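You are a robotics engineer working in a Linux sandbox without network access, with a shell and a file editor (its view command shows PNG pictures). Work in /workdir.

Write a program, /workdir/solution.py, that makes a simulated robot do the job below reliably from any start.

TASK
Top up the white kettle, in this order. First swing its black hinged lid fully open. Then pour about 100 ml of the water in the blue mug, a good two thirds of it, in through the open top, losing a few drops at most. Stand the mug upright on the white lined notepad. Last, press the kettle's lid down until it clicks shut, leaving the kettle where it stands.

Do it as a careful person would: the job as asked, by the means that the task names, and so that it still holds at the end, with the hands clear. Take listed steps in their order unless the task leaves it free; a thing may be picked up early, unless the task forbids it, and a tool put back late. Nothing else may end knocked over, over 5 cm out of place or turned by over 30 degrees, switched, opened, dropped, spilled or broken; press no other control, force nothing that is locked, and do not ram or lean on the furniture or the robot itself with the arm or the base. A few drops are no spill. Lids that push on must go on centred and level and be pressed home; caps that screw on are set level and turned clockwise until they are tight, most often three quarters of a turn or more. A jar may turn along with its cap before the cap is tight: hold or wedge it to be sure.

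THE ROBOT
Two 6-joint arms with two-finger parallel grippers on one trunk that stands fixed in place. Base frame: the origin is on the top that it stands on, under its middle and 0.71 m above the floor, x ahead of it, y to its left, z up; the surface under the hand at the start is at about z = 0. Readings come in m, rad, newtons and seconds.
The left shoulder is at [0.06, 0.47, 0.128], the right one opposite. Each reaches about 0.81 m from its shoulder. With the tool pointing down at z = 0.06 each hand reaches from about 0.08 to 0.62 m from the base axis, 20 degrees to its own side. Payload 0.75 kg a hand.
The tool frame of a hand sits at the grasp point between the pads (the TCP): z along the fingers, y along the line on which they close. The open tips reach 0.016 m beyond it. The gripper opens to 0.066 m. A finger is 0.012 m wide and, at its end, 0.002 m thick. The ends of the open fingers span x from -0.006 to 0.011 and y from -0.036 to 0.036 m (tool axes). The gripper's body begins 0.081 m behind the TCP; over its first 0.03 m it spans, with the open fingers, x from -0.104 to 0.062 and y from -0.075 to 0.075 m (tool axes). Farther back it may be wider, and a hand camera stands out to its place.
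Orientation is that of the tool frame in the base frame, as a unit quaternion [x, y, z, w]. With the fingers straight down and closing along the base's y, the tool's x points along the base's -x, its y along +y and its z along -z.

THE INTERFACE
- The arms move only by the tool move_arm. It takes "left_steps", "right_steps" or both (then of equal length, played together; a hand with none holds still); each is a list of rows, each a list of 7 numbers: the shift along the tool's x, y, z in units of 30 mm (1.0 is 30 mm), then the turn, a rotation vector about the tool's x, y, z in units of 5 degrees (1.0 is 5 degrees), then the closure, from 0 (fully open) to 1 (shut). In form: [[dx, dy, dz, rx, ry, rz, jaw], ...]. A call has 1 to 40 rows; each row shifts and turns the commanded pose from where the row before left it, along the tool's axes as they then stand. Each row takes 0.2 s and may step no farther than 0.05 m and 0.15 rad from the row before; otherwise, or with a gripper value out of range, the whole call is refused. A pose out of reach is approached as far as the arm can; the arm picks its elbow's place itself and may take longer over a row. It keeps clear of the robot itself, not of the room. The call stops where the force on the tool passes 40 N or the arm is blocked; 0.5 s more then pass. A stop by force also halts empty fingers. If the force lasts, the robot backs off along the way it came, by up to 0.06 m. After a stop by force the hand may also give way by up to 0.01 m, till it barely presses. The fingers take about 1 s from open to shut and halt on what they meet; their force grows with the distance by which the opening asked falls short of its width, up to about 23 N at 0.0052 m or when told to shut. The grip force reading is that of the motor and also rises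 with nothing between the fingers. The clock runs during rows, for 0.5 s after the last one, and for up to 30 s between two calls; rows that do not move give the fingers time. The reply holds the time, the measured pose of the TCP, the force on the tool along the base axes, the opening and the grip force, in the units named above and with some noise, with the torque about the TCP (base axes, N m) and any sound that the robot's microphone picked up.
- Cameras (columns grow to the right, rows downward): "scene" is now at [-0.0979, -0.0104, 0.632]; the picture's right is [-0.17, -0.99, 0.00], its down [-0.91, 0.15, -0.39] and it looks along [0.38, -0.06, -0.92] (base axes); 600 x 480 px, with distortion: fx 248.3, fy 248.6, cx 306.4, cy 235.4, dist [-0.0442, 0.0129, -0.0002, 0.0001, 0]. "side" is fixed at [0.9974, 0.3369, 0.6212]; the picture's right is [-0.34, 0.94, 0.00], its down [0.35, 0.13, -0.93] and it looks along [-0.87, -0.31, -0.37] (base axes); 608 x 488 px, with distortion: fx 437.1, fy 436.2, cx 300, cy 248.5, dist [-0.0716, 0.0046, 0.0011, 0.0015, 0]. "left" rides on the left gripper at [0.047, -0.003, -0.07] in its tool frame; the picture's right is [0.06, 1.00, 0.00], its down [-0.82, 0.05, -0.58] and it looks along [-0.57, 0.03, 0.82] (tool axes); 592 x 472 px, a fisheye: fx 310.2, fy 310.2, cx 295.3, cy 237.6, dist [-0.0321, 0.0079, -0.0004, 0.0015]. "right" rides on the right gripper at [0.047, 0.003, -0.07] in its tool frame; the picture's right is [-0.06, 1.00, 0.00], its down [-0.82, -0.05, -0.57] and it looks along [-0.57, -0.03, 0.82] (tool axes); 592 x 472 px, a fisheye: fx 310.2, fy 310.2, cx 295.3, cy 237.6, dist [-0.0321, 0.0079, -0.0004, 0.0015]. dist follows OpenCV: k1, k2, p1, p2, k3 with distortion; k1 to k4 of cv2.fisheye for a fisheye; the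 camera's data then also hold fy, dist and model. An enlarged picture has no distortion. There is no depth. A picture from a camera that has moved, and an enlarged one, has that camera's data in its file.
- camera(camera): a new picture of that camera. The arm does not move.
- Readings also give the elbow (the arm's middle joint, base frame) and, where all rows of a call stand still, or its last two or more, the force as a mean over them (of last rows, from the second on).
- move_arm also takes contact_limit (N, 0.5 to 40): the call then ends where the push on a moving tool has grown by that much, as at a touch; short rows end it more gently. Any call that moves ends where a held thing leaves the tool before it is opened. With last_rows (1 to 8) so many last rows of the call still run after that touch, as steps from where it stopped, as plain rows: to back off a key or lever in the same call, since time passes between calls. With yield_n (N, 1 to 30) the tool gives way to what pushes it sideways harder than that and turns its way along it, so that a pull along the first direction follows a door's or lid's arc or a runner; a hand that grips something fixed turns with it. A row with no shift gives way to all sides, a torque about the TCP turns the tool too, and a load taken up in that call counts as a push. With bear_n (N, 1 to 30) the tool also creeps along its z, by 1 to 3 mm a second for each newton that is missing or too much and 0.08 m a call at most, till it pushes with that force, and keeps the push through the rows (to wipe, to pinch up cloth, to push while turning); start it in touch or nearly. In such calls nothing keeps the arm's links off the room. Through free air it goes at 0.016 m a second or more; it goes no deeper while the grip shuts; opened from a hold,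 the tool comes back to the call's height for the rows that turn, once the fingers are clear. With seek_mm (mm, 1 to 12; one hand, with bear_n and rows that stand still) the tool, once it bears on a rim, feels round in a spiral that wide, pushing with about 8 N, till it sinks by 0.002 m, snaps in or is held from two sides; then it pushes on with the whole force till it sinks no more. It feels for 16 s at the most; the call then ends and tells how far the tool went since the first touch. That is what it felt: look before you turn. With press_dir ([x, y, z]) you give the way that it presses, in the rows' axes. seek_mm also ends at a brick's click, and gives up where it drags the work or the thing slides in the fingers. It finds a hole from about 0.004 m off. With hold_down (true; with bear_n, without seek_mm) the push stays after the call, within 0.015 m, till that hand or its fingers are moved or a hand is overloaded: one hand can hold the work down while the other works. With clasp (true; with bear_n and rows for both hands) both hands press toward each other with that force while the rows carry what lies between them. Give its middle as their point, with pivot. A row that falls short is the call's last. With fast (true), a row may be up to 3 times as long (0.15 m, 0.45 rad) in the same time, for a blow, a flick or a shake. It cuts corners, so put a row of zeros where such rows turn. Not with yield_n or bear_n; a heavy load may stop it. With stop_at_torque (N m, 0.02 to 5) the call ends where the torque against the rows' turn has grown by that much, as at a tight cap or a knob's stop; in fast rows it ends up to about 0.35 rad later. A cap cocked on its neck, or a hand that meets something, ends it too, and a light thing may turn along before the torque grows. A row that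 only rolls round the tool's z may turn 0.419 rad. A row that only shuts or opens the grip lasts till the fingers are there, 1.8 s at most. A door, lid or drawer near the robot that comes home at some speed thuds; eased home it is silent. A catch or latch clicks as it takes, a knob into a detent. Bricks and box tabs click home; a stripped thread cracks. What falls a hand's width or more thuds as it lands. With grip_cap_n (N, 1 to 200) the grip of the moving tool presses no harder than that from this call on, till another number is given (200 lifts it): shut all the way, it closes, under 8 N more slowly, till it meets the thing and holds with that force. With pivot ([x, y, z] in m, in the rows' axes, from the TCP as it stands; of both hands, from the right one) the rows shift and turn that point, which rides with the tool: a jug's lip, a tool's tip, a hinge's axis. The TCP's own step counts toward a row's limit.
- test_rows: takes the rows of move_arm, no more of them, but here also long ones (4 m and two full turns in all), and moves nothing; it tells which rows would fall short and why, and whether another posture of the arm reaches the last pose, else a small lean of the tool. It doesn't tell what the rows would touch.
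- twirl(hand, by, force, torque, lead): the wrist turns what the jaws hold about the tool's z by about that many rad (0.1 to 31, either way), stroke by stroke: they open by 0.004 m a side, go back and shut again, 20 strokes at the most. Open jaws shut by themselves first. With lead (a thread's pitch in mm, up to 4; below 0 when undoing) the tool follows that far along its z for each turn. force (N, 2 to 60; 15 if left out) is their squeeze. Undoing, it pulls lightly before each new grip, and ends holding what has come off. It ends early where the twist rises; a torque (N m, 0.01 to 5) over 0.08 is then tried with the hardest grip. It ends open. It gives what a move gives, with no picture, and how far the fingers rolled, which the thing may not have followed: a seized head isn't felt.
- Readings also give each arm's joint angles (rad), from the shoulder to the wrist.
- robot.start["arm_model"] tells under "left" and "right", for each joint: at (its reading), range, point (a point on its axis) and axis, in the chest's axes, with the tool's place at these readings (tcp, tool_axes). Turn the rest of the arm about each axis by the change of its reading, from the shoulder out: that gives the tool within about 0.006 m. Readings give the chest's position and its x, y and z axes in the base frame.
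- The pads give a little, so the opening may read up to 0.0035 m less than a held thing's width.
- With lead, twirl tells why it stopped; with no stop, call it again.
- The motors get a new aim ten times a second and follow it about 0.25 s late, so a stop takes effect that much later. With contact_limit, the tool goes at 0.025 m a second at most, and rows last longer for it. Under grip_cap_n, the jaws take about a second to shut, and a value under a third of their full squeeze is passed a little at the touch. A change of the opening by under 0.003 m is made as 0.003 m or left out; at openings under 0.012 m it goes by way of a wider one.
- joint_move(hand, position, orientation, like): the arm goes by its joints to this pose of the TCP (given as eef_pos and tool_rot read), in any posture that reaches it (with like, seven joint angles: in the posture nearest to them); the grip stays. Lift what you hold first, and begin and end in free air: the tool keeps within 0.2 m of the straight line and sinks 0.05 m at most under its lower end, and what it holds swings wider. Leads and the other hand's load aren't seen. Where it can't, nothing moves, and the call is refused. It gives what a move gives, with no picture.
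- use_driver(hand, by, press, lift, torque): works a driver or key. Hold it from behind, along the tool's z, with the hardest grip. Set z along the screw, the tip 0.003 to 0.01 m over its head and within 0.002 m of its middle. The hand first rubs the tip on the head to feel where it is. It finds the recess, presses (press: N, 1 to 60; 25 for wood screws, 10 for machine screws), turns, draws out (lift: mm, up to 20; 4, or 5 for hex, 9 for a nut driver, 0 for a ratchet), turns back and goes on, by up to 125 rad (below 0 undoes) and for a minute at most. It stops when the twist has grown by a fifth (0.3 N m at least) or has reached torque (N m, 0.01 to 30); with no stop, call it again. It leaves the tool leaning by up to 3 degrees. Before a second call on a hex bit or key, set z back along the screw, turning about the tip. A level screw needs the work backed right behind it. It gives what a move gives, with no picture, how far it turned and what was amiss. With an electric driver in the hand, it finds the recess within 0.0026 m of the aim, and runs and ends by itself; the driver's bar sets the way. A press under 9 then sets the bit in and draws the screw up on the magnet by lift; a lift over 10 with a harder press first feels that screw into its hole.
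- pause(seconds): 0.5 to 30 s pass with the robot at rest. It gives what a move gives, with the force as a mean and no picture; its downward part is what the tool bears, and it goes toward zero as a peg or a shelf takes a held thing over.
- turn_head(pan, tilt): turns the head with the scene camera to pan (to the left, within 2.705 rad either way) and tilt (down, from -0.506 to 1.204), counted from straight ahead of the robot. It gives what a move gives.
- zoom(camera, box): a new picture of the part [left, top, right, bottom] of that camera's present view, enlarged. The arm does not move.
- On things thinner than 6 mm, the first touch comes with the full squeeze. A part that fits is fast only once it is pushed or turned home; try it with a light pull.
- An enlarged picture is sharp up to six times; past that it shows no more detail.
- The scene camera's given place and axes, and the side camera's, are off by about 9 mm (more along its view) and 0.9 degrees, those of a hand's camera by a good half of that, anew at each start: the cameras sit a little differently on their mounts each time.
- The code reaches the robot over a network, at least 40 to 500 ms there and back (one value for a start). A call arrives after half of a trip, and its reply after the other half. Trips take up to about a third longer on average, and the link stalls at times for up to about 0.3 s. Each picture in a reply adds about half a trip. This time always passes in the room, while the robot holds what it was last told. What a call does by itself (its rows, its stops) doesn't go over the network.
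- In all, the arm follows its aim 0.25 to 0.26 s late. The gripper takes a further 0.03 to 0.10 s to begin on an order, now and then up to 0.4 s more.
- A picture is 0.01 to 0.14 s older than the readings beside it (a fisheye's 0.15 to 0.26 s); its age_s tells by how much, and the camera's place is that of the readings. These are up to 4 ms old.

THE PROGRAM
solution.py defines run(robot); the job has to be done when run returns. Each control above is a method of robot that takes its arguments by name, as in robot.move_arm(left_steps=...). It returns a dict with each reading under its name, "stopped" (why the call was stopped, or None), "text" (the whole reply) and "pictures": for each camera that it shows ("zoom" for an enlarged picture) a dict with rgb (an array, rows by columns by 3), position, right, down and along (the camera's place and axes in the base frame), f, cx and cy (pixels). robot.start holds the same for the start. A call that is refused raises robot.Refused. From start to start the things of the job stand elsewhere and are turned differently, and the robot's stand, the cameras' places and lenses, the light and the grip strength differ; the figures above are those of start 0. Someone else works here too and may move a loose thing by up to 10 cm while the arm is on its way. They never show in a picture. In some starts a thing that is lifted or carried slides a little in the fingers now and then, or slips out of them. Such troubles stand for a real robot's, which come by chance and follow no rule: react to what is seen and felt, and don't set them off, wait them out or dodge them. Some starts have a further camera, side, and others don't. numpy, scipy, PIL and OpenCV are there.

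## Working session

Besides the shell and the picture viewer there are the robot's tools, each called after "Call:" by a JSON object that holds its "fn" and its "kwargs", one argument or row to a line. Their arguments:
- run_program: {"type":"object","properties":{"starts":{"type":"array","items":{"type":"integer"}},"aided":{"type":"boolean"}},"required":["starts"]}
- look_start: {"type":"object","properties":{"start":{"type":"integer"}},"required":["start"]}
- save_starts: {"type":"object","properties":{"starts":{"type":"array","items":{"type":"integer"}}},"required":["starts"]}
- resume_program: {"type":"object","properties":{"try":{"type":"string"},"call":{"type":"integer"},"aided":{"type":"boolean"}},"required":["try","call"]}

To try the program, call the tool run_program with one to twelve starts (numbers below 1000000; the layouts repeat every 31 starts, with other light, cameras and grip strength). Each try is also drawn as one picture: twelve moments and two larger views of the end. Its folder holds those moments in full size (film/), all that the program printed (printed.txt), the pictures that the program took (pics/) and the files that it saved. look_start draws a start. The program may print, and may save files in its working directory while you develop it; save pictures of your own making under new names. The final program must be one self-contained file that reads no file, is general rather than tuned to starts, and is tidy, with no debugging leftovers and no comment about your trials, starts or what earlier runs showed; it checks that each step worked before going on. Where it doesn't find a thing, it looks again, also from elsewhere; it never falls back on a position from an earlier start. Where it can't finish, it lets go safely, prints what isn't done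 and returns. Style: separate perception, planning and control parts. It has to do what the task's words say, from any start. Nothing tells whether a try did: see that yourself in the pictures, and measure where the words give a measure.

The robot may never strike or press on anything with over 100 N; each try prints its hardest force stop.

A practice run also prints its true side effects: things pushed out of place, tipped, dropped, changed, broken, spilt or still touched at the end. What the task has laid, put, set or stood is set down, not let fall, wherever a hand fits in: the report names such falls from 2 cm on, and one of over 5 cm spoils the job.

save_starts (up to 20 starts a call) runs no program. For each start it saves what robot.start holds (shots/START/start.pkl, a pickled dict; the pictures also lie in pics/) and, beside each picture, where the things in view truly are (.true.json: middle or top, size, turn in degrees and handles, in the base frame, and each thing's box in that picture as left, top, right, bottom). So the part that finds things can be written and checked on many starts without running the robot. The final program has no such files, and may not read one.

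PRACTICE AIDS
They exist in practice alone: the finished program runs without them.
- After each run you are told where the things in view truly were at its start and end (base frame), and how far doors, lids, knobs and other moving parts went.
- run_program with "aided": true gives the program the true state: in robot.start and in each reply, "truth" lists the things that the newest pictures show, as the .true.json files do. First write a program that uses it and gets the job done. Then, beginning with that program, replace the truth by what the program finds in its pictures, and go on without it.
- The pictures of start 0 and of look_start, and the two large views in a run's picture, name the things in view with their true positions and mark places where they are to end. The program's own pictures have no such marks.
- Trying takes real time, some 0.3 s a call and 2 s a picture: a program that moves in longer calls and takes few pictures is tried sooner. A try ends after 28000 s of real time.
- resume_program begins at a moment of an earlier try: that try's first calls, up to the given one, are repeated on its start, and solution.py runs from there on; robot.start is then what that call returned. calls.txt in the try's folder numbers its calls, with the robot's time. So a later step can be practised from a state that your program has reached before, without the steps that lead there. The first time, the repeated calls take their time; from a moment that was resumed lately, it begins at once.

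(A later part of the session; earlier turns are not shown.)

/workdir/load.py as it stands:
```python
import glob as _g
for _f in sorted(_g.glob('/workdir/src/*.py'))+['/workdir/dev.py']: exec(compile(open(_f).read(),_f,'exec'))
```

```bash
cd /workdir && cat src/f_plans.py src/g_control.py
```

```text
# =====================================================================================
# Planning: where to look from, how to swing the lid, and how to hold, tip and stand the mug
# =====================================================================================

PLUMB = spin(Y, np.pi)  # turns a frame's z downward
AJAR = 0.04  # the fingers' gap on the way to a grip
KNOB_CONTACT = np.array([0.0045, 0, 0.009])  # where the pads meet the knob, in the tool's frame
STAND_OFF = 0.07
LIFT = 0.11
LOOK_AXIS = unit(np.array([0, -0.3, 1]))  # a hand camera's line of sight that passes over its fingers


def backed_off(tool, way=STAND_OFF):
    return tool @ pose(-np.asarray(way)[..., None] * Z)


def merit(value, least, ample):
    """1 for an ample margin, falling to 0 at the least one; under that, minus infinity."""
    return np.where(value >= least, np.sqrt(np.clip((value - least) / (ample - least), 0, 1)), -np.inf)


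def combinations(*choices):
    return np.array([grid.ravel() for grid in np.meshgrid(*choices, indexing="ij")])


def spots_round(centre, radius, step=0.015):
    line = np.arange(-(radius // step), radius // step + 1) * step
    offsets = combinations(line, line, [0]).T
    return centre + offsets[radius_of(offsets) <= radius]


def path_merit(shoulder, tools, room, fingers, finger_room=None):
    """Rates paths of tool poses (the last stacking axis) for the joints' freedom and the arm's clearance."""
    joints = joints_along(shoulder, tools)
    score = merit(freedom(joints).min(-1), 0.02, 0.3)
    able = np.isfinite(score)
    score[able] += merit(room.clearance(arm_balls(shoulder, joints[able], fingers[:0])).min(-1), 0.012, 0.03)
    score[able] += 0.3 * merit((finger_room or room).clearance(carry_balls(tools[able], fingers)).min(-1), 0.002, 0.012)
    return score


def vantage(shoulder, mount, target, posture, room, shun=()):
    """Joints near a posture from which the hand's camera has a good view of a point, or None.

    shun lists earlier vantages: a wrist bent otherwise tells more about the joints' offsets."""
    rng = np.random.default_rng(len(shun))
    joints = posture + rng.normal(size=(60000, 6)) * [0.25, 0.35, 0.45, 0.6, 0.6, 1.3]
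    joints = joints[freedom(joints) > 0.1]
    cameras = tool_at(shoulder, joints) @ mount
    local = carry(inverse(cameras), target)
    away = np.linalg.norm(local, axis=1)
    good = (away > 0.19) & (away < 0.3) & (unit(local) @ LOOK_AXIS > 0.96) & (cameras[:, 2, 3] - target[2] > 0.6 * away)
    joints = joints[good][room.clearance(arm_balls(shoulder, joints[good], finger_balls(OPEN))) > 0.05]
    if not len(joints):
        return None
    cost = np.linalg.norm((joints - posture) * [1, 1, 1, 0.7, 0.7, 0.3], axis=1)
    for other in shun:
        cost -= 1.5 * np.minimum(np.linalg.norm((joints - other)[:, 3:] * [1, 1, 0.5], axis=1), 1.0)
    return joints[np.argmin(cost)]


class Swing:
    """A way to hold the lid's knob: a bearing round it, and the tool's lean with the lid shut and open."""

    def __init__(self, turn, shut_lean, open_lean):
        self.turn, self.shut_lean, self.open_lean = turn, shut_lean, open_lean

    def tool(self, kettle, angle):
        lean = self.shut_lean + (self.open_lean - self.shut_lean) * angle / LID_OPEN
        return kettle @ lid_at(angle) @ pose(KNOB) @ spin(Z, self.turn) @ spin(Y, lean) @ PLUMB @ pose(-KNOB_CONTACT)


def plan_swing(shoulder, room):
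    """The score of one arm's best swing of the lid, and that swing."""
    leans = np.arange(-90, 91, 10) * DEG
    choices = combinations(all_round(24), leans, leans)
    turn, shut, opened = choices = choices[:, np.abs(choices[1] - choices[2]) < 51 * DEG]
    angles = np.array([0, 0, 0.25, 0.5, 0.75, 1, 1]) * LID_OPEN
    tools = backed_off(Swing(*choices[..., None]).tool(room.kettle, angles), np.array([1, 0, 0, 0, 0, 0, 1]) * STAND_OFF)
    score = path_merit(shoulder, tools, room.but(lid=angles), finger_balls(AJAR))
    score -= 0.3 * np.abs(opened - shut) + 0.4 * np.maximum(np.abs(opened), np.abs(shut)) ** 2 + 0.2 * np.abs(np.sin(turn))
    best = np.argmax(score)
    return score[best], Swing(*choices[:, best])


def rim_grip(side, flip):
    """The tool's pose, in the mug's frame, that pinches its wall from above at this bearing."""
    return spin(Z, side) @ pose([0.0365, 0, MUG_HEIGHT - 0.033]) @ spin(Z, flip * np.pi / 2) @ PLUMB @ pose([-0.005, 0, -0.016])


GRIPS = rim_grip(*combinations(np.arange(50, 311, 20) * DEG, [1, -1]))  # all clear of the handle


def held_balls(grip):
    return np.r_[finger_balls(0.004), carry_balls(inverse(grip), np.r_[MUG_BALLS, MUG_HANDLE_BALLS])]


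def standing_merit(shoulder, mugs, grips, room):
    """Rates grips for taking or leaving a mug that stands at a pose; both may be stacks."""
    tools = pose(np.array([0, 0.05, LIFT])[:, None] * Z) @ (mugs @ grips)[..., None, :, :]
    room = room.but(mug=None)
    score = path_merit(shoulder, tools, room, finger_balls(AJAR), room.but(floor=None))
    return score + merit(room.but(floor=None).clearance(carry_balls(mugs, np.r_[MUG_BALLS, MUG_HANDLE_BALLS])), -1, 0.03)


def free_stands(spots, room, margin):
    """The mug's poses on these spots, turned every way, that leave a margin round it."""
    mugs = pose(spots[:, None], all_round(18)[:, None] * Z).reshape(-1, 4, 4)
    return mugs[room.but(mug=None, floor=None).clearance(carry_balls(mugs, np.r_[MUG_BALLS, MUG_HANDLE_BALLS])) > margin]


class Pour:
    """A way to tip the mug: over which bearing of its rim, and toward which bearing of the kettle.

    The lip stays short of the mouth's middle, and aside from the standing lid."""

    def __init__(self, lip, way, short, aside):
        self.lip, self.way, self.short, self.aside = lip, way, np.asarray(short), np.asarray(aside)

    def mug(self, kettle, tilt):
        """The mug's pose at a tilt, with its wall just clear of the kettle's rim."""
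        height = np.minimum(0.018 / np.sin(tilt) + (0.058 - self.short) / np.tan(tilt), MUG_HEIGHT * np.cos(tilt) + 0.018)
        lip = (KETTLE_HEIGHT + height)[..., None] * Z - self.short[..., None] * heading(self.way) - self.aside[..., None] * X
        upright = pose([-MUG_RADIUS, 0, -MUG_HEIGHT]) @ spin(Z, -self.lip)
        return kettle @ pose(lip) @ spin(Z, self.way) @ spin(Y, tilt) @ upright


def plan_pour(shoulder, grip, room, first_tilt):
    """The score of the best pour with this grip, and that pour. The lip lies well away from the fingers."""
    ways = np.r_[np.arange(70, 111, 10), np.arange(250, 291, 10)] * DEG
    askew, way, short, aside = combinations(np.arange(-90, 91, 15) * DEG, ways, [0.012, 0, -0.01], [0.012, 0.02])
    choices = np.array([bearing(grip[:3, 3]) + np.pi + askew, way, short, aside])
    mugs = Pour(*choices[..., None]).mug(room.kettle, np.linspace(first_tilt, 78 * DEG, 4))
    room = room.but(mug=None)
    score = path_merit(shoulder, mugs @ grip, room, finger_balls(0.004))
    able = np.isfinite(score)
    score[able] += merit(room.clearance(carry_balls(mugs[able], MUG_BALLS)).min(-1), 0.008, 0.018)
    score[able] += 0.5 * merit(room.clearance(carry_balls(mugs[able], MUG_HANDLE_BALLS)).min(-1), 0.012, 0.03)
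    landing = (0.008 - short[:, None]) * heading(way) - aside[:, None] * X
    score += 0.5 * np.cos(askew) - 30 * radius_of(landing)
    best = np.argmax(score)
    return score[best], Pour(*choices[:, best])


def plan_entry(shoulder, tool, room, tool_balls):
    """Joints a little off a tight pose, with more room round them, from which it is reached in a line."""
    shifts = combinations(*[np.linspace(-0.045, 0.045, 7)] * 2, [0, 0.015, 0.03]).T
    joints = joints_along(shoulder, pose(np.linspace(0, 1, 5)[:, None] * shifts[:, None]) @ tool)
    clear = room.clearance(arm_balls(shoulder, joints, tool_balls))
    sound = (clear.min(1) > clear[:, 0] - 0.002) & (freedom(joints).min(1) >= np.minimum(freedom(joints[:, 0]), 0.08))
    return joints[np.argmax(np.where(sound, np.minimum(clear[:, -1], 0.04) - 0.15 * np.linalg.norm(shifts, axis=1), -1)), -1]


def plan_upright(shoulder, posture, grip, room):
    """Joints near a posture at which the held mug is upright in free air."""
    mug = tool_at(shoulder, posture) @ inverse(grip)
    line = np.linspace(-0.18, 0.18, 9)
    choices = combinations(line, line, [-0.06, -0.03, 0, 0.03], np.arange(-60, 61, 30) * DEG).T
    joints = joints_for(shoulder, pose(choices[:, :3]) @ standing(mug, mug[2, 3]) @ spin(Z, choices[:, 3]) @ grip)
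    score = merit(freedom(joints), 0.0, 0.1) - np.linalg.norm((joints - posture) * [1, 1, 1, 0.4, 0.4, 0.3], axis=1)
    best = joints[np.argsort(-score)[:600]]
    return best[np.argmax(np.minimum(room.clearance(arm_balls(shoulder, best, held_balls(grip))), 0.025))]


# =====================================================================================
# Control: the arms and the cameras
# =====================================================================================

REST = np.array([0, -0.335, 1.587, 0, 1.9, 0])
FRICTION = np.array([0.2, 0.55, 0.3, 0.2, 0.2, 0.2]) * DEG  # by which each joint trails its aim
SAG = np.array([0, 2.5, 1.0, 3.0, 3.5, 0]) * DEG  # for each metre of the load's lever
BRISK, CARRYING, SLOW, CREEPING = (0.03, 0.12), (0.016, 0.07), (0.01, 0.05), (0.004, 0.025)  # m and rad a row


class Hitch(Exception):
    """A step has gone otherwise than planned."""


class Arm:
    """Moves one arm along paths of its true joint angles, making up for friction and sag."""

    def __init__(self, robot, survey, hand):
        self.robot, self.survey, self.hand = robot, survey, hand
        self.gap, self.clicks = OPEN, 0
        self.take_over()

    shoulder = property(lambda self: self.survey.shoulder(self.hand))
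    joints = property(lambda self: self.survey.joints(self.hand))
    tool = property(lambda self: self.survey.tool(self.hand))
    holds_mug = property(lambda self: self.survey.holder == self.hand)

    def take_over(self):
        """Starts afresh from where the arm is; so does the robot after a stop."""
        self.aim = tool_at(SHOULDER[self.hand], self.survey.read[self.hand])
        self.push, self.trim = np.zeros(6), np.zeros(6)

    def tool_balls(self):
        return held_balls(self.survey.grip()) if self.holds_mug else finger_balls(self.gap)

    def send(self, rows, **options):
        rows = np.c_[rows, np.full(len(rows), 1 - self.gap / OPEN)]
        for first in range(0, len(rows), 40):
            reply = self.robot.move_arm(**{self.hand + "_steps": rows[first:first + 40].tolist()}, **options)
            self.survey.take_readings(reply)
            self.clicks += any(line.startswith("heard") and "click" in line for line in reply["text"].splitlines())
            if reply["stopped"]:
                self.take_over()
                raise Hitch(f"the {self.hand} arm was stopped: {reply['stopped']}")

    def aims_for(self, joints):
        pushes = []
        for change in np.diff(joints, axis=0, prepend=joints[:1]):
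            self.push = np.clip(self.push + change / (0.1 * DEG), -1, 1)
            pushes.append(self.push)
        load = Z * (0.03 if self.holds_mug else -0.1)
        heights = carry(tool_at(self.shoulder, joints[:, None] + 1e-4 * np.eye(7, 6)), load)[..., 2]
        lever = (heights[:, :6] - heights[:, 6:]) / 1e-4
        return joints - self.survey.part((self.hand, "joints")) + FRICTION * pushes + SAG * lever

    def move(self, waypoints, pace, touching=False):
        """Goes through joint waypoints. In free air, what it misses by is made up for in the next move."""
        joints = between(np.r_[[self.joints], np.reshape(waypoints, (-1, 6))], 20)
        goal = tool_at(SHOULDER[self.hand], joints[-1] - self.survey.part((self.hand, "joints")))
        aims = tool_at(SHOULDER[self.hand], self.aims_for(joints))
        if distance(aims[0], aims[-1])[0] > 0.15 and not touching:
            self.trim *= 0.5
        aims = np.r_[[self.aim], pose(aims[:, :3, 3] + self.trim[:3], self.trim[3:]) @ pose(-aims[:, :3, 3]) @ aims]
        aims = paced(aims, pace)
        steps = inverse(aims[:-1]) @ aims[1:]
        self.aim = aims[-1]
        self.send(np.r_[np.c_[steps[:, :3, 3] / 0.03, turn_of(steps) / (5 * DEG)], np.zeros((1, 6))])
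        miss = difference(tool_at(SHOULDER[self.hand], self.survey.read[self.hand]), goal)
        if np.linalg.norm(miss[:3]) > 0.04 or np.linalg.norm(miss[3:]) > 0.2:
            self.take_over()
            raise Hitch(f"the {self.hand} arm did not get where it was sent")
        if not touching:
            self.trim = np.clip(self.trim + miss, -spread_of(0.015, 3), spread_of(0.015, 3))

    def follow(self, tools, pace, touching=False):
        """Goes through tool poses that lie close together."""
        joints = np.unwrap(np.r_[[self.joints], joints_for(self.shoulder, np.reshape(tools, (-1, 4, 4)))], axis=0)[1:]
        if freedom(joints).min() < min(-0.15, freedom(self.joints)):
            raise Hitch(f"the way is out of the {self.hand} arm's reach")
        self.move(joints, pace, touching)

    def slide(self, tool, pace, touching=False):
        """Goes to a tool pose in a straight line."""
        self.follow(nudged(self.tool, np.linspace(0, 1, 7)[1:, None] * difference(self.tool, tool)), pace, touching)

    def settle(self, tool, within=0.0015):
        for _ in range(4):
            apart, turned = distance(self.tool, tool)
            if apart < within and turned < 0.5 * DEG:
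                return
            self.follow(tool, SLOW)

    def travel(self, joints, room):
        """Goes to a posture by a route round the obstacles, keeping a held mug nearly upright."""
        pace, tilt = (CARRYING, 30 * DEG) if self.holds_mug else (BRISK, np.pi)
        route = plan_route(self.shoulder, self.joints, joints, room, self.tool_balls(), tilt)
        if route is None:
            raise Hitch(f"the {self.hand} arm has no free route")
        self.move(route[1:], pace)

    def set_fingers(self, gap, force=200):
        """Opens or shuts the fingers, and returns the gap at which they stop."""
        self.gap = gap
        self.send(np.zeros((3, 6)), grip_cap_n=force)
        return self.survey.gap[self.hand]


def paced(poses, pace):
    """Evenly spaced poses along a dense path, none farther from the last than a row of this pace."""
    steps = difference(poses[:-1], poses[1:])
    lengths = np.maximum(np.linalg.norm(steps[:, :3], axis=1) / pace[0], np.linalg.norm(steps[:, 3:], axis=1) / pace[1])
    marks = np.r_[0, np.cumsum(lengths + 1e-9)]
    places = np.interp(np.linspace(0, marks[-1], int(marks[-1]) + 2), marks, np.arange(len(poses)))
    legs = np.minimum(places.astype(int), len(steps) - 1)
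    return np.array([nudged(poses[leg], (place - leg) * steps[leg]) for leg, place in zip(legs, places)])


class Eyes:
    """Takes pictures and wraps them for the survey."""

    def __init__(self, robot, survey):
        self.robot, self.survey = robot, survey
        self.lens = survey.view("scene", robot.start["pictures"]["scene"])

    def look(self, camera):
        view = self.survey.view(camera, self.robot.camera(camera=camera)["pictures"][camera])
        if camera == "scene":
            self.lens = view
        return view

    def turn_head(self, pan, tilt):
        self.robot.turn_head(pan=pan, tilt=tilt)
        return self.look("scene")

    def close_up(self, name):
        """An enlarged picture of a thing from the scene camera."""
        self.lens.pose = self.lens.camera(self.survey.state)
        middle = carry(self.survey.place(name), MIDDLE[name] * 0.8)
        half = self.lens.focal[0] * (0.1 if name == "mug" else 0.19) / np.linalg.norm(middle - self.lens.eye) + 15
        centre = np.clip(self.lens.project(middle), half, self.lens.size - 1 - half)
        reply = self.robot.zoom(camera="scene", box=np.r_[centre - half, centre + half].round(1).tolist())
        return self.survey.view("scene", reply["pictures"]["zoom"])
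```

```bash
cd /workdir && cat src/h_job.py exp/devhook.py
```

```text
# =====================================================================================
# The job
# =====================================================================================

WANTED = 100.0  # ml
EMPTY = 0.0015  # fingers that shut closer than this hold nothing
POURING = (0.02, 2.4 * DEG)
LAGGING_TILT = 4 * DEG  # the flow dies down a little before the water is level with the lip
WORK_AREA = spots_round(np.array([0.25, -0.08, 0]), 0.52)
HEAD_AIMS = [(-0.3, 1.12), (-0.8, 1.2), (0.3, 1.0)]


class Job:
    def __init__(self, robot):
        self.survey = Survey(robot.start)
        self.eyes = Eyes(robot, self.survey)
        self.arms = {hand: Arm(robot, self.survey, hand) for hand in HANDS}
        self.vantages = {hand: [] for hand in HANDS}
        self.ways_out = {}  # for each hand that is close to something, the pose to back out to
        self.water_at_first = self.water = None
        self.tipped_to = None
        for hand in HANDS:
            self.survey.observe_fingers(self.survey.view(hand, robot.start["pictures"][hand]))

    # ----- keeping track of things -----

    def room(self, hand, other_at_rest=False):
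        survey, other = self.survey, self.arms[HANDS[hand == "left"]]
        known = {name: survey.place(name) for name in survey.anchors}
        return Room(known.get("kettle"), survey.lid, None if survey.holder == hand else known.get("mug"),
                    rods_of(other.shoulder, REST if other_at_rest else other.joints))

    def seek(self, view, name):
        """Seeks a thing in a picture: near where it was, and then anywhere."""
        survey, areas = self.survey, [WORK_AREA]
        if name in survey.anchors:
            areas.insert(0, spots_round(survey.place(name)[:3, 3], 0.14))
        lids = [survey.lid, LID_OPEN * (survey.lid < 0.5)] if name == "kettle" else [survey.lid]
        return any(survey.find(view, name, spots, lids) for spots in areas)

    def locate(self, name, view):
        """Finds a thing anew with the scene camera, or else from other head poses and with the hands."""
        if self.seek(view, name):
            self.survey.observe(self.eyes.close_up(name), name)
            return
        if any(self.seek(self.eyes.turn_head(*aim), name) for aim in HEAD_AIMS):
            return
        for arm in self.arms.values():
            overlook = vantage(arm.shoulder, self.survey.mount(arm.hand), np.array([0.25, 0, 0.2]) + 0.3 * arm.shoulder * Y,
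                               REST, self.room(arm.hand).but(floor=0.31))
            if overlook is not None and not arm.holds_mug:
                self.use(arm).travel(overlook, self.room(arm.hand))
                if self.seek(self.eyes.look(arm.hand), name):
                    return
        raise Hitch(f"the {name} is not to be seen")

    def take_stock(self):
        """Gets the hands out of the way and makes sure of where everything is."""
        for arm in self.arms.values():
            if arm.holds_mug and self.survey.gap[arm.hand] < EMPTY:
                self.survey.leave_mug(0.0)
            self.back_out(arm)
        view = self.eyes.look("scene") if self.survey.anchors else self.eyes.turn_head(*HEAD_AIMS[0])
        for name in ("kettle", "mug", "pad"):
            if name == "mug" and self.survey.holder:
                continue
            if name not in self.survey.anchors or not self.survey.observe(self.eyes.close_up(name), name):
                if name in self.survey.anchors and not self.seek(view, name):
                    for arm in self.arms.values():
                        self.park(arm)
                    view = self.eyes.look("scene")
                self.locate(name, view)

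    def confirm(self, name, *cameras):
        """Makes sure that a thing is where it is supposed to be, and returns the picture that shows it."""
        for camera in cameras:
            view = self.eyes.close_up(name) if camera == "scene" else self.eyes.look(camera)
            if self.survey.observe(view, name) or self.survey.observe_loosely(view, name):
                return view
        raise Hitch(f"the {name} is not where it was")

    def view_from(self, arm, name, posture):
        """Takes a hand's camera to a new vantage of a thing. Tells whether there was one."""
        room, target = self.room(arm.hand), carry(self.survey.place(name), MIDDLE[name])
        joints = vantage(arm.shoulder, self.survey.mount(arm.hand), target, posture, room, self.vantages[arm.hand][-3:])
        if joints is not None:
            arm.gap = OPEN
            arm.travel(joints, room)
            self.vantages[arm.hand].append(joints)
        return joints is not None

    def study_kettle(self, arm, tools):
        """Looks at the kettle from near these poses of the tool, which also shows up the arm's errors there."""
        for tool in tools:
            if self.view_from(arm, "kettle", joints_for(arm.shoulder, tool)):
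                self.confirm("kettle", arm.hand, "scene")

    # ----- coming and going -----

    def back_out(self, arm):
        if arm.hand in self.ways_out:
            if not arm.holds_mug and arm.gap < AJAR:
                arm.set_fingers(AJAR)
            for tool in self.ways_out.pop(arm.hand):
                arm.slide(tool, SLOW)

    def park(self, arm):
        self.back_out(arm)
        if not arm.holds_mug and np.abs(arm.joints - REST).max() > 0.15:
            arm.travel(REST, self.room(arm.hand))

    def use(self, arm):
        for other in self.arms.values():
            if other is not arm:
                self.park(other)
        return arm

    def close_in(self, arm, name, grasp):
        """Brings the open fingers to grasp(the thing's pose), looking at it again on the way."""
        survey = self.survey
        arm.gap = AJAR
        arm.travel(joints_for(arm.shoulder, backed_off(grasp(survey.place(name)))), self.room(arm.hand))
        for way in (0.045, 0.0):
            self.confirm(name, arm.hand, "scene")
            goal = grasp(survey.place(name))
            self.ways_out[arm.hand] = [backed_off(goal)]
            arm.slide(backed_off(goal, way + 0.004), SLOW)
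        arm.settle(goal)

    # ----- the lid -----

    def take_knob(self):
        """Picks an arm and a swing, and pinches the lid's knob."""
        def plan(hand):
            return plan_swing(self.arms[hand].shoulder, self.room(hand, other_at_rest=True))

        scores = {hand: plan(hand)[0] + 0.2 * bool(self.vantages[hand]) for hand in HANDS}
        arm = self.use(self.arms[max(scores, key=scores.get)])
        survey, swing = self.survey, plan(arm.hand)[1]
        if np.isfinite(scores[arm.hand]):
            ends = [LID_OPEN - survey.lid, survey.lid][len(self.vantages[arm.hand]) >= 2:]
            self.study_kettle(arm, [backed_off(swing.tool(survey.place("kettle"), angle)) for angle in ends])
        score, swing = plan(arm.hand)
        if not np.isfinite(score):
            raise Hitch("no hand reaches the lid's knob")
        self.close_in(arm, "kettle", lambda kettle: swing.tool(kettle, survey.lid))
        if not 0.015 < arm.set_fingers(0, force=12) < 0.03:
            raise Hitch("the fingers missed the lid's knob")
        return arm, swing

    def swing_lid(self, arm, swing, angle):
        survey = self.survey
        kettle, first = survey.place("kettle"), survey.lid
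        try:
            arm.follow(swing.tool(kettle, np.linspace(first, angle, 15)[1:]), (0.006, 0.05), touching=True)
        finally:
            survey.lid = np.clip(angle, 0, LID_OPEN)
            self.ways_out[arm.hand] = [backed_off(arm.tool)]

    def see_lid(self, *views):
        angle = lid_angle_seen(views, self.survey.place("kettle"))
        if angle is not None:
            self.survey.lid = LID_OPEN if angle > LID_OPEN - 5 * DEG else angle
        return angle is not None

    def leave_knob(self, arm):
        """Lets go of the knob, and sees how the lid then stands."""
        self.survey.loosen("kettle", on_table(0.005, 3))
        self.back_out(arm)
        above = self.eyes.close_up("kettle")
        self.survey.mask(above, "kettle")
        if not self.see_lid(self.confirm("kettle", arm.hand, "scene"), above):
            self.park(arm)
            self.see_lid(self.confirm("kettle", "scene"))

    def open_lid(self):
        if self.survey.lid < LID_OPEN:
            arm, swing = self.take_knob()
            self.swing_lid(arm, swing, LID_OPEN + 1.5 * DEG)
            self.leave_knob(arm)
        if self.survey.lid < LID_OPEN:
            raise Hitch("the lid is not fully open")

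    def shut_lid(self):
        arm, swing = self.take_knob()
        kettle, clicks = self.survey.place("kettle"), arm.clicks
        self.swing_lid(arm, swing, 2 * DEG)
        for angle in np.arange(-1, -14, -2) * DEG:
            if arm.clicks == clicks:
                arm.follow(pose(0.075 * angle * Z) @ swing.tool(kettle, 0.0), CREEPING, touching=True)
        self.survey.lid = 0.0
        self.leave_knob(arm)
        if self.survey.lid > 0 or arm.clicks == clicks:
            raise Hitch("the lid has not clicked shut")

    # ----- the mug -----

    def check_grip(self, arm):
        """Sees how the mug sits in the fingers now, and returns the picture."""
        if self.survey.gap[arm.hand] < EMPTY:
            self.survey.leave_mug(0.0)
            raise Hitch("the mug has left the fingers")
        view = self.eyes.look(arm.hand)
        for _ in range(3):
            self.survey.allow_slip()
            if self.survey.observe(view, "mug"):
                return view
        raise Hitch("the mug is not to be made out in the fingers")

    def take_mug(self, arm, rate):
        """Lifts the mug by the grip that is best to take and that rate() likes best for what follows."""
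        survey = self.survey

        def best_grip():
            score = standing_merit(arm.shoulder, survey.place("mug"), GRIPS, self.room(arm.hand)) + rate()
            score -= 0.03 * np.abs(joints_for(arm.shoulder, survey.place("mug") @ GRIPS)[:, 5])
            if not np.isfinite(score.max()):
                raise Hitch(f"the {arm.hand} hand has no good grip on the mug")
            return GRIPS[np.argmax(score)]

        if self.view_from(arm, "mug", joints_for(arm.shoulder, survey.place("mug") @ backed_off(best_grip(), 0.15))):
            if not survey.find(self.eyes.look(arm.hand), "mug", spots_round(survey.place("mug")[:3, 3], 0.035)):
                self.confirm("mug", "scene")
        grip = best_grip()
        self.close_in(arm, "mug", lambda mug: mug @ grip)
        if not EMPTY < arm.set_fingers(0) < 0.012:
            raise Hitch("the fingers missed the mug's wall")
        stand = survey.place("mug")
        survey.take_mug(arm.hand)
        self.check_grip(arm)
        self.ways_out[arm.hand] = [pose(LIFT * Z) @ stand @ survey.grip()]
        self.back_out(arm)
        self.check_grip(arm)

    def stand_merit(self, arm, mugs):
        """Rates poses for setting down the held mug."""
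        grip = self.survey.grip()
        turn = np.abs(joints_for(arm.shoulder, mugs @ grip)[:, 5] - arm.joints[5])
        return standing_merit(arm.shoulder, mugs, grip, self.room(arm.hand)) - 0.05 * turn

    def set_down(self, arm, stand, check=None):
        """Stands the held mug at stand(), which check() may correct on the way, and lets go."""
        survey = self.survey
        arm.travel(joints_for(arm.shoulder, pose(LIFT * Z) @ stand() @ survey.grip()), self.room(arm.hand))
        self.check_grip(arm)
        if check:
            check()
        goal = stand() @ survey.grip()
        self.ways_out[arm.hand] = [pose(LIFT * Z) @ goal]
        arm.slide(pose(0.02 * Z) @ goal, SLOW)
        arm.slide(pose(0.008 * Z) @ goal, CREEPING)
        for height in np.arange(0.003, -0.02, -0.003):
            arm.follow(pose(height * Z) @ goal, CREEPING, touching=True)
            if arm.tool[2, 3] - goal[2, 3] - height > 0.0035:
                break
        else:
            raise Hitch("the mug has found nothing to stand on")
        survey.leave_mug(stand()[2, 3])
        self.ways_out[arm.hand] = [backed_off(arm.tool)]
        self.back_out(arm)
        self.confirm("mug", arm.hand, "scene")

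    def bare_stands(self):
        """Poses for the mug on bare table that both arms reach, the roomiest first."""
        view, survey = self.eyes.look("scene"), self.survey
        room = self.room("left", other_at_rest=True).but(mug=None, floor=None)
        spots = spots_round(np.array([0.2, 0, 0]), 0.25, 0.02)
        spots = spots[np.max([radius_of(spots - arm.shoulder) for arm in self.arms.values()], 0) < 0.57]
        survey.mask(view, "table")
        score = np.minimum(room.gaps(spots + 0.06 * Z), 0.11) - 0.03 * clutter_on(view, spots)
        return free_stands(spots[np.argsort(-score)[:10]], room, 0.02)

    def pass_mug(self, giver, taker, rate):
        """One arm stands the mug where the other has a grip on it that rate() likes."""
        if not giver.holds_mug:
            self.park(taker)
            self.take_mug(giver, lambda: 0.0)
        stands = self.bare_stands()
        score = (standing_merit(taker.shoulder, stands[:, None], GRIPS, self.room(taker.hand, other_at_rest=True)) + rate()).max(1, initial=-np.inf)
        score += self.stand_merit(giver, stands)
        if not np.isfinite(score.max(initial=-np.inf)):
            raise Hitch("there is no spot for the mug that both hands reach")
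        self.set_down(giver, lambda: stands[np.argmax(score)])

    def fetch_mug(self, rate_for, prepare):
        """Gets the mug into the hand that can best use it, by rate_for(arm), and returns that arm."""
        survey = self.survey
        rates = {hand: rate_for(arm) for hand, arm in self.arms.items()}
        direct = {hand: (standing_merit(arm.shoulder, survey.place("mug"), GRIPS, self.room(hand, other_at_rest=True)) + rates[hand]).max()
                  if not survey.holder else -np.inf for hand, arm in self.arms.items()}
        hand = max(HANDS, key=lambda hand: max(direct[hand], rates[hand].max() + 1.5))
        if not np.isfinite(rates[hand].max()):
            raise Hitch("neither arm reaches there with the mug")
        arm = self.arms[hand]
        if not np.isfinite(direct[hand]):
            self.pass_mug(self.arms[survey.holder or HANDS[hand == "left"]], arm, lambda: rates[hand])
        prepare(self.use(arm))
        self.take_mug(arm, lambda: rate_for(arm))
        return arm

    # ----- the pour -----

    def ready_tilt(self):
        """A tilt at which nothing flows yet."""
        return min(tilt_holding(self.water or 150) - 7 * DEG, 50 * DEG)

    def pour_plan(self, arm, grip):
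        return plan_pour(arm.shoulder, grip, self.room(arm.hand, other_at_rest=True), self.ready_tilt())

    def gauge(self, arm):
        """Measures the water in the held mug, which is first set upright."""
        survey = self.survey
        arm.travel(plan_upright(arm.shoulder, arm.joints, survey.grip(), self.room(arm.hand)), self.room(arm.hand))
        for turn in (0, 25, -50):
            mug = survey.place("mug")
            arm.settle(standing(mug, mug[2, 3]) @ spin(Z, turn * DEG) @ survey.grip(), within=0.01)
            water = water_seen(self.check_grip(arm), survey.place("mug"))
            if water is not None:
                return water
        raise Hitch("the water in the mug is not to be seen")

    def tip(self, arm, pour, last_tilt):
        """Tips the mug over the kettle's mouth as far as last_tilt, and back."""
        survey, ready = self.survey, self.ready_tilt()

        def tool(tilt):
            return pour.mug(survey.place("kettle"), tilt) @ survey.grip()

        entry = plan_entry(arm.shoulder, tool(ready), self.room(arm.hand), arm.tool_balls())
        arm.travel(entry, self.room(arm.hand))
        self.confirm("kettle", "scene", arm.hand)
        self.check_grip(arm)
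        self.ways_out[arm.hand] = [arm.tool]
        arm.slide(tool(ready), CREEPING)
        arm.settle(tool(ready), within=0.003)
        self.ways_out[arm.hand].insert(0, arm.tool)
        arm.follow(tool(np.linspace(ready, last_tilt, 12)[1:]), POURING)
        arm.send(np.zeros((10, 6)))
        self.check_grip(arm)
        self.tipped_to = tilt_of(survey.place("mug"))
        arm.follow(tool(np.linspace(self.tipped_to, ready, 8)[1:]), SLOW)
        arm.send(np.zeros((4, 6)))
        self.back_out(arm)

    def pour_water(self):
        survey = self.survey

        def study(arm):
            scores, pours = zip(*[self.pour_plan(arm, grip) for grip in GRIPS])
            best = np.argmax(scores)
            tilts = np.array([self.ready_tilt(), 70 * DEG])[len(self.vantages[arm.hand]) >= 2:]
            self.study_kettle(arm, pours[best].mug(survey.place("kettle"), tilts) @ GRIPS[best])

        arm = self.arms.get(survey.holder)
        if arm is None or not np.isfinite(self.pour_plan(arm, survey.grip())[0]):
            arm = self.fetch_mug(lambda arm: np.array([self.pour_plan(arm, grip)[0] for grip in GRIPS]), study)
        for _ in range(4):
            self.water = self.gauge(arm)
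            self.water_at_first = self.water_at_first or self.water
            rest = max(self.water_at_first - WANTED, 15.0)
            if self.water < rest + 8:
                print(f"poured about {self.water_at_first - self.water:.0f} of {self.water_at_first:.0f} ml")
                return
            lag = LAGGING_TILT if self.tipped_to is None else np.clip(self.tipped_to - tilt_holding(self.water), 0, 8 * DEG)
            score, pour = self.pour_plan(arm, survey.grip())
            if not np.isfinite(score):
                raise Hitch("the kettle's mouth is out of reach with this grip")
            self.tip(arm, pour, tilt_holding(rest) + lag)
        raise Hitch("too little water has left the mug")

    # ----- the pad -----

    def pad_stands(self):
        spots = carry(self.survey.place("pad"), combinations([-0.03, 0, 0.03], [-0.012, 0, 0.012], [PAD_SIZE[2]]).T)
        stands = free_stands(spots, self.room("right", other_at_rest=True).but(other=None), 0.015)
        return stands, -20 * radius_of(stands[:, :3, 3] - self.survey.place("pad")[:3, 3])

    def mug_on_pad(self):
        foot = carry(inverse(self.survey.place("pad")), self.survey.place("mug")[:3, 3])
        return not self.survey.holder and (np.abs(foot[:2]) < PAD_SIZE[:2] / 2 - 0.036).all()

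    def stand_mug(self):
        survey = self.survey
        self.confirm("pad", "scene")
        if self.mug_on_pad():
            return

        def rate(arm):
            stands, central = self.pad_stands()
            room = self.room(arm.hand, other_at_rest=True)
            return (standing_merit(arm.shoulder, stands, GRIPS[:, None], room) + central).max(1, initial=-np.inf)

        arm = self.arms.get(survey.holder)
        if arm is None or not np.isfinite(self.stand_merit(arm, self.pad_stands()[0])).any():
            arm = self.fetch_mug(rate, lambda arm: None)
        stands, central = self.pad_stands()
        on_pad = inverse(survey.place("pad")) @ stands[np.argmax(self.stand_merit(arm, stands) + central)]
        self.set_down(arm, lambda: survey.place("pad") @ on_pad, lambda: self.confirm("pad", "scene", arm.hand))
        self.confirm("pad", arm.hand, "scene")
        if not self.mug_on_pad():
            raise Hitch("the mug does not stand on the pad")

    # ----- the whole -----

    def clear_away(self):
        for arm in self.arms.values():
            self.park(arm)

    def let_go(self):
        """Stands a mug that is still held on the table, and takes the hands away."""
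        for arm in self.arms.values():
            self.back_out(arm)
            if arm.holds_mug:
                stands = np.r_[self.pad_stands()[0], self.bare_stands()]
                self.set_down(arm, lambda: stands[np.argmax(self.stand_merit(arm, stands))])
        self.clear_away()


def attempt(job, step, tries=5):
    """Runs a step, taking stock anew after each hitch. Tells whether it got done."""
    for number in range(tries):
        try:
            if number:
                job.take_stock()
            step()
            return True
        except Hitch as hitch:
            print(f"{step.__name__}: {hitch}")
    return False


def run(robot):
    job = Job(robot)
    steps = [("find the things", job.take_stock), ("open the lid", job.open_lid), ("pour the water", job.pour_water),
             ("stand the mug on the pad", job.stand_mug), ("shut the lid", job.shut_lid), ("clear the hands", job.clear_away)]
    for number, (_, step) in enumerate(steps):
        if not attempt(job, step):
            attempt(job, job.let_go, tries=2)
            print("Not done: " + ", ".join(name for name, _ in steps[number:]))
            return
    print("Done.")


# ---------------- development hook ----------------
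import time as _time, pickle as _pickle
_print=print; _F=open('log.txt','w')
def print(*a):
    line=' '.join(str(x) for x in a); _F.write(line+'\n'); _F.flush()
    if not line.startswith((' ','==')): _print(line)
_LOG=[]; _T={}; _CLOCK=[0]; np.set_printoptions(suppress=True,linewidth=200)
def _fmt(d): return np.round(np.r_[d[:3]*1000,np.degrees(d[3:])],1)
class _Proxy:
    def __init__(s,r): s._r=r; s.start=r.start; s.Refused=r.Refused; s.n=0
    def __getattr__(s,k):
        def f(**kw):
            r=getattr(s._r,k)(**kw); s.n+=1; _CLOCK[0]=r.get('clock',_CLOCK[0]); _T['n']=s.n
            if r.get('pictures'): _T['truth']={t['name']:t for t in r.get('truth') or []}; _T['pic']=list(r['pictures'].values())[0]
            if 'left_contact_force' in r: _T['force']={h:r[h+'_contact_force'] for h in HANDS}
            for l in r['text'].splitlines():
                if l.startswith('heard') or 'short' in l or 'stopped' in l: print('     !',s.n,l[:200])
            return r
        return f
def _wrap(cls,name,post):
    f=getattr(cls,name)
    def g(s,*a,**k):
        out=f(s,*a,**k); post(s,out,*a,**k); return out
    setattr(cls,name,g)
def _obs(S,ok,view,name):
    f=S.last; T=_T.get('truth',{}); o=''; P=S.place(name)
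    t=T.get({'pad':'scribble pad'}.get(name,name))
    if t:
        o=f"err {np.round((carry(P,{'mug':[0.019,0,0.0475],'kettle':[0.028,0,0.098],'pad':[0,0,0.005]}[name])-t['centre'])*1000,1)} tilt {tilt_of(P)/DEG:.1f}/{t['tilt']}"
        if name=='kettle' and 'kettle lid' in T: o+=f" yaw {wrap(bearing(P[:3,0])-t['yaw']*DEG)/DEG:.1f} lid {T['kettle lid']['now']} at {t['centre'][:2]} {t['yaw']}"
    if name=='mug' and S.holder: g=S.grip(); o+=f" grip r{radius_of(g[:3,3])*1000:.1f} z{g[2,3]*1000:.1f} lean{(np.pi-tilt_of(g))/DEG:.1f}"
    print(f"  {_T.get('n',0)} t{_CLOCK[0]:.0f} {view.name} {name} {'ok' if ok else 'NO'} {f.share:.2f} n{f.count} h{f.handle_share if f.handle_share is None else round(f.handle_share,2)} {o}")
    _LOG.append(dict(n=_T.get('n',0),cam=view.name,name=name,ok=ok,pose=view.pose,place=P,fit=f.pose,lid=S.lid,hidden=np.packbits(view.hidden>0),pic={k:v for k,v in _T.get('pic',{}).items()},truth=T,holder=S.holder,gap=dict(S.gap)))
_wrap(Survey,'observe',_obs)
def _mv(A,out,way,pace,touching=False):
    d=difference(tool_at(A.shoulder,np.reshape(way,(-1,6))[-1]),A.tool)
    if VERBOSE or np.linalg.norm(d[:3])>0.008: print(f"    {_T['n']} mv {A.hand[0]} {pace[0]} {'T' if touching else ''} {_fmt(d)}")
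_wrap(Arm,'move',_mv)
_MOVES=[]; _CK={}
def _mk_send(f):
    def g(A,rows,**o):
        aims=[A.aim]
        for r in rows[::-1]: aims.append(aims[-1]@inverse(pose(r[:3]*0.03,r[3:6]*5*DEG)))
        before=A.survey.read[A.hand].copy(); ok=False
        try: f(A,rows,**o); ok=True
        finally: _MOVES.append(dict(n=_T['n'],hand=A.hand,aims=joints_for(SHOULDER[A.hand],np.array(aims[::-1])),before=before,after=A.survey.read[A.hand].copy(),ok=ok,mug=A.holds_mug,gap=A.survey.gap[A.hand],touch=_T.get('touch',False),water=_T['job'].water,grip=A.survey.grip() if A.holds_mug else None,force=_T.get('force',{}).get(A.hand)))
    return g
Arm.send=_mk_send(Arm.send)
def _mk_move(f):
    def g(A,way,pace,touching=False):
        _T['touch']=touching; return f(A,way,pace,touching)
    return g
Arm.move=_mk_move(Arm.move)
def _checkpoint(job,name):
    _CK[_T.get('n',0)]=copy.deepcopy(dict(name=name,survey={k:v for k,v in vars(job.survey).items() if k!='last'},arms={h:{k:v for k,v in vars(a).items() if k not in('robot','survey')} for h,a in job.arms.items()},job={k:v for k,v in vars(job).items() if k not in('survey','eyes','arms')}))
def _resume(robot,run,n):
    import glob
    ck=_pickle.load(open(glob.glob(f'/workdir/runs/{run}*/ck.pkl')[0],'rb'))[n]; robot.n=n; _T['n']=n
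    job=Job.__new__(Job); vars(job).update(ck['job']); job.survey=Survey.__new__(Survey); vars(job.survey).update(ck['survey']); job.arms={}
    for h,v in ck['arms'].items(): a=job.arms[h]=Arm.__new__(Arm); vars(a).update(v,robot=robot,survey=job.survey)
    job.eyes=Eyes.__new__(Eyes); vars(job.eyes).update(robot=robot,survey=job.survey); job.eyes.look('scene'); _T['job']=job
    return job
_wrap(Arm,'set_fingers',lambda A,out,*a,**k:print('    fingers',A.hand,a,out))
for _n in ('water_seen','lid_angle_seen'):
    def _mk(f,n):
        def g(*a):
            o=f(*a); print('   ',n,o if n[0]=='w' or o is None else o/DEG); return o
        return g
    globals()[_n]=_mk(globals()[_n],_n)
def _announce(name):
    f=getattr(Job,name)
    def g(s,*a,**k):
        extra=''; _T['job']=s; _checkpoint(s,name)
        if name=='swing_lid': extra=str({k:round(v/DEG) for k,v in vars(a[1]).items()})
        if name=='tip': p=a[1]; extra=f'lip {wrap(p.lip)/DEG:.0f} askew {wrap(p.lip-bearing(s.survey.grip()[:3,3])-np.pi)/DEG:.0f} way {p.way/DEG:.0f} {p.short} {p.aside} to {a[2]/DEG:.1f}'
        print(f"== {name} @{_T.get('n',0)} {a[0].hand if a and isinstance(a[0],Arm) else ''} {extra} cpu {_time.process_time():.0f}"); o=f(s,*a,**k)
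        if name=='tip': print('   reached',round(s.tipped_to/DEG,2),'holds',round(water_below(MUG_HEIGHT,s.tipped_to),1))
        return o
    g.__name__=name; setattr(Job,name,g)
for _n in 'take_stock open_lid pour_water stand_mug shut_lid take_mug pass_mug set_down tip swing_lid let_go'.split(): _announce(_n)
_run=run
VERBOSE=True
def run(robot):
    try: _run(_Proxy(robot))
    finally:
        print('clock',_CLOCK[0],'cpu',_time.process_time()); _pickle.dump(_LOG,open('log.pkl','wb')); _pickle.dump(_MOVES,open('moves.pkl','wb')); _pickle.dump(_CK,open('ck.pkl','wb'))
```

```bash
cd /workdir && cat exp/t_fric2.py && cat ed.py && cat showmv.py && cat showlog.py && ls runs | tail -30 && cat exp/r1.py
```

```text
exec(open('load.py').read())
from scipy.optimize import least_squares
import sys
R=[]
for f in sorted(glob.glob('runs/*/moves.pkl')):
    if int(f[5:8])<int(sys.argv[1]): continue
    seg={'left':0,'right':0}; first={}
    for m in pickle.load(open(f,'rb')):
        key=(f.split('/')[1],m['hand'],seg[m['hand']]); first.setdefault(key,m['aims'][0]); m['key']=key; m['q0']=first[key]
        if not m['ok']: seg[m['hand']]+=1
        elif not m['touch'] and len(m['aims'])>4 and np.abs(m['aims'][-1]-m['aims'][0]).max()>0.01: R.append(m)
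keys=sorted({m['key'] for m in R}); print(len(R),len(keys))
def levers(q):
    def h(q):
        u,f,t=links(np.zeros(3),q); return np.stack([carry(u,np.array([0.02,0,0.2]))[...,2],carry(f,0.15*Z)[...,2],carry(t,-0.12*Z)[...,2],carry(t,0.03*Z)[...,2]],-1)
    return np.stack([(h(q+1e-5*np.eye(6)[j])-h(q))/1e-5 for j in range(6)],-2)
q=np.array([m['after'] for m in R]); aim=np.array([m['aims'][-1] for m in R]); mug=np.array([m['mug'] for m in R]); G=levers(q)
ki=np.array([keys.index(m['key']) for m in R]); P0=np.array([tool_at(np.zeros(3),m['q0'])[:3,3] for m in R])
def state(m,W):
    a=np.unwrap(m['aims'],axis=0); x=m['before']+wrap(a[0]-m['before']); x=np.clip(a[0]-x,-W,W)
    for d in np.diff(a,axis=0): x=np.clip(x+d,-W,W)
    return x/W
W=np.array([0.2,0.9,0.4,0.3,0.25,0.2])*DEG
s=np.array([state(m,W) for m in R]); v=np.array([wrap(m['aims'][-2]-m['aims'][-3]) for m in R])/DEG
def resid(p,useD=True):
    c=p[:30].reshape(5,6); D=p[30:].reshape(-1,6)[ki]*useD
    T=tool_at(np.zeros(3),aim); T=pose(P0+D[:,:3]*1e-3,D[:,3:]*DEG)@pose(-P0)@T
    e=wrap(q-joints_for(np.zeros(3),T))/DEG
    own=-G[:,:,2]; ext=-G[:,:,3]*mug[:,None]
    return e-(c[0]*own+c[1]*ext-s*(c[2]+c[3]*np.abs(own+0.25*ext))-c[4]*v)
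for useD in (False,True):
    r=least_squares(lambda p:np.r_[resid(p,useD).ravel()/0.25,p[:30]*0.1,(p[30:].reshape(-1,6)/[3,3,3,0.5,0.5,0.5]).ravel()],np.zeros(30+6*len(keys)),loss='soft_l1')
    print(r.x[:30].reshape(5,6).round(2)); e=resid(r.x,useD); print('res',e.std(0).round(2),np.abs(e).max(0).round(2))
for k,d in zip(keys,r.x[30:].reshape(-1,6)):
    m=[m for m in R if m['key']==k]; T=tool_at(SHOULDER[k[1]],m[0]['q0']); print(k,len(m),d.round(2),'to nominal',fmt(difference(T,tool_at(SHOULDER[k[1]],REST))) if k[2]==0 else '')
grid([scatter(G[:,j,2] if j not in (0,5) else v[:,j],e[:,j],s[:,j],mug,str(j)) for j in range(6)],3,500,aspect=0.76)
e=resid(r.x)
dT=difference(tool_at(np.zeros(3),q-e*DEG),tool_at(np.zeros(3),q)); print('cart',fmt(dT.std(0)))
for j in range(6):
    same=ki[1:]==ki[:-1]; print(j,'autocorr',np.corrcoef(e[1:,j][same],e[:-1,j][same])[0,1].round(2),'per-run friction',np.array([-(e[ki==k,j]*s[ki==k,j]).mean() for k in range(len(keys)) if (ki==k).sum()>9]).round(2))
print(np.corrcoef(e.T).round(2))
for i in np.argsort(-np.abs(dT[:,:3]).max(1))[:10]:
    m=R[i]; print(m['key'],m['n'],len(m['aims']),fmt(dT[i]),'q',(q[i]/DEG).round(0),'e',e[i].round(1),'s',s[i].round(1),'v',v[i].round(1),m['mug'])
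import re
def sub(path,old,new):
    s=open(path).read(); assert s.count(old)==1,(path,old,s.count(old)); open(path,'w').write(s.replace(old,new))
def swap(path,name,new):
    """replace def name (top-level or method) by new text"""
    s=open(path).read(); m=re.search(r'^( *)(def|class) '+name+r'\b.*?\n(?=\n*(?:\Z|(?!\1 )[^\n]))',s,re.S|re.M); assert m,(path,name)
    open(path,'w').write(s[:m.start()]+new.strip('\n')+'\n'+s[m.end():])
import sys
exec(open('load.py').read())
M=pickle.load(open(glob.glob(f'runs/{sys.argv[1]}*/moves.pkl')[0],'rb')); a,b=int(sys.argv[2]),int(sys.argv[3])
for m in M:
    if a<=m['n']<=b:
        S=SHOULDER[m['hand']]
        print(m['n'],m['hand'][0],len(m['aims'])-1,'ok' if m['ok'] else 'STOP','pos',tool_at(S,m['after'])[:3,3].round(3),'q',(m['after']/DEG).round(0),'dq',((m['aims'][-1]-m['aims'][0])/DEG).round(1),'err',((m['after']-m['aims'][-1])/DEG).round(1),'gap',m['gap'],'F',m['force'])
import sys
exec(open('load.py').read())
run_=sys.argv[1]; L=pickle.load(open(glob.glob(f'runs/{run_}*/log.pkl')[0],'rb'))
sel=[int(a) for a in sys.argv[2].split(',')]; cols=int(sys.argv[3]) if len(sys.argv)>3 else 3; W=int(sys.argv[4]) if len(sys.argv)>4 else 600
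ims=[]
for e in L:
    if e['n'] in sel:
        v=View(e['pic']); v.pose=e['pose']; v.hidden=np.unpackbits(e['hidden'])[:v.hidden.size].reshape(v.hidden.shape).astype(np.float32)
        sh={'mug':mug_shape,'pad':pad_shape,'kettle':kettle_shape(e['lid'])}[e['name']]
        ims.append(draw(v,[(sh,e['place'] if e['ok'] else e['fit'])],scale=2,text=f"{e['n']} {e['name']} {e['ok']}"))
grid(ims,cols,W)
003_start0
004_start0
005_start0
006_start0
007_start18
008_start18
009_start18
010_start0
011_start0
012_start18
013_start0
013_start7
014_start0
015_start0
016_start0
017_start1
017_start15
017_start18
017_start21
017_start6
017_start9
018_start21
def run(robot):
    print(robot.start.get('right_finger_gap'))
    for i in range(12):
        r=robot.move_arm(right_steps=[[0,0,-0.01/0.03,0,0,0,1]])
        c=robot.camera(camera='right'); m=[t for t in c['truth'] if t['name']=='mug']
        print(i,r['clock'],r['right_eef_pos'],r['right_finger_gap'],r['right_grasp_force'],r['stopped'],[l for l in r['text'].splitlines() if l.startswith('heard')],m and (m[0]['centre'],m[0]['tilt'],m[0]['foot_top_z']))
```

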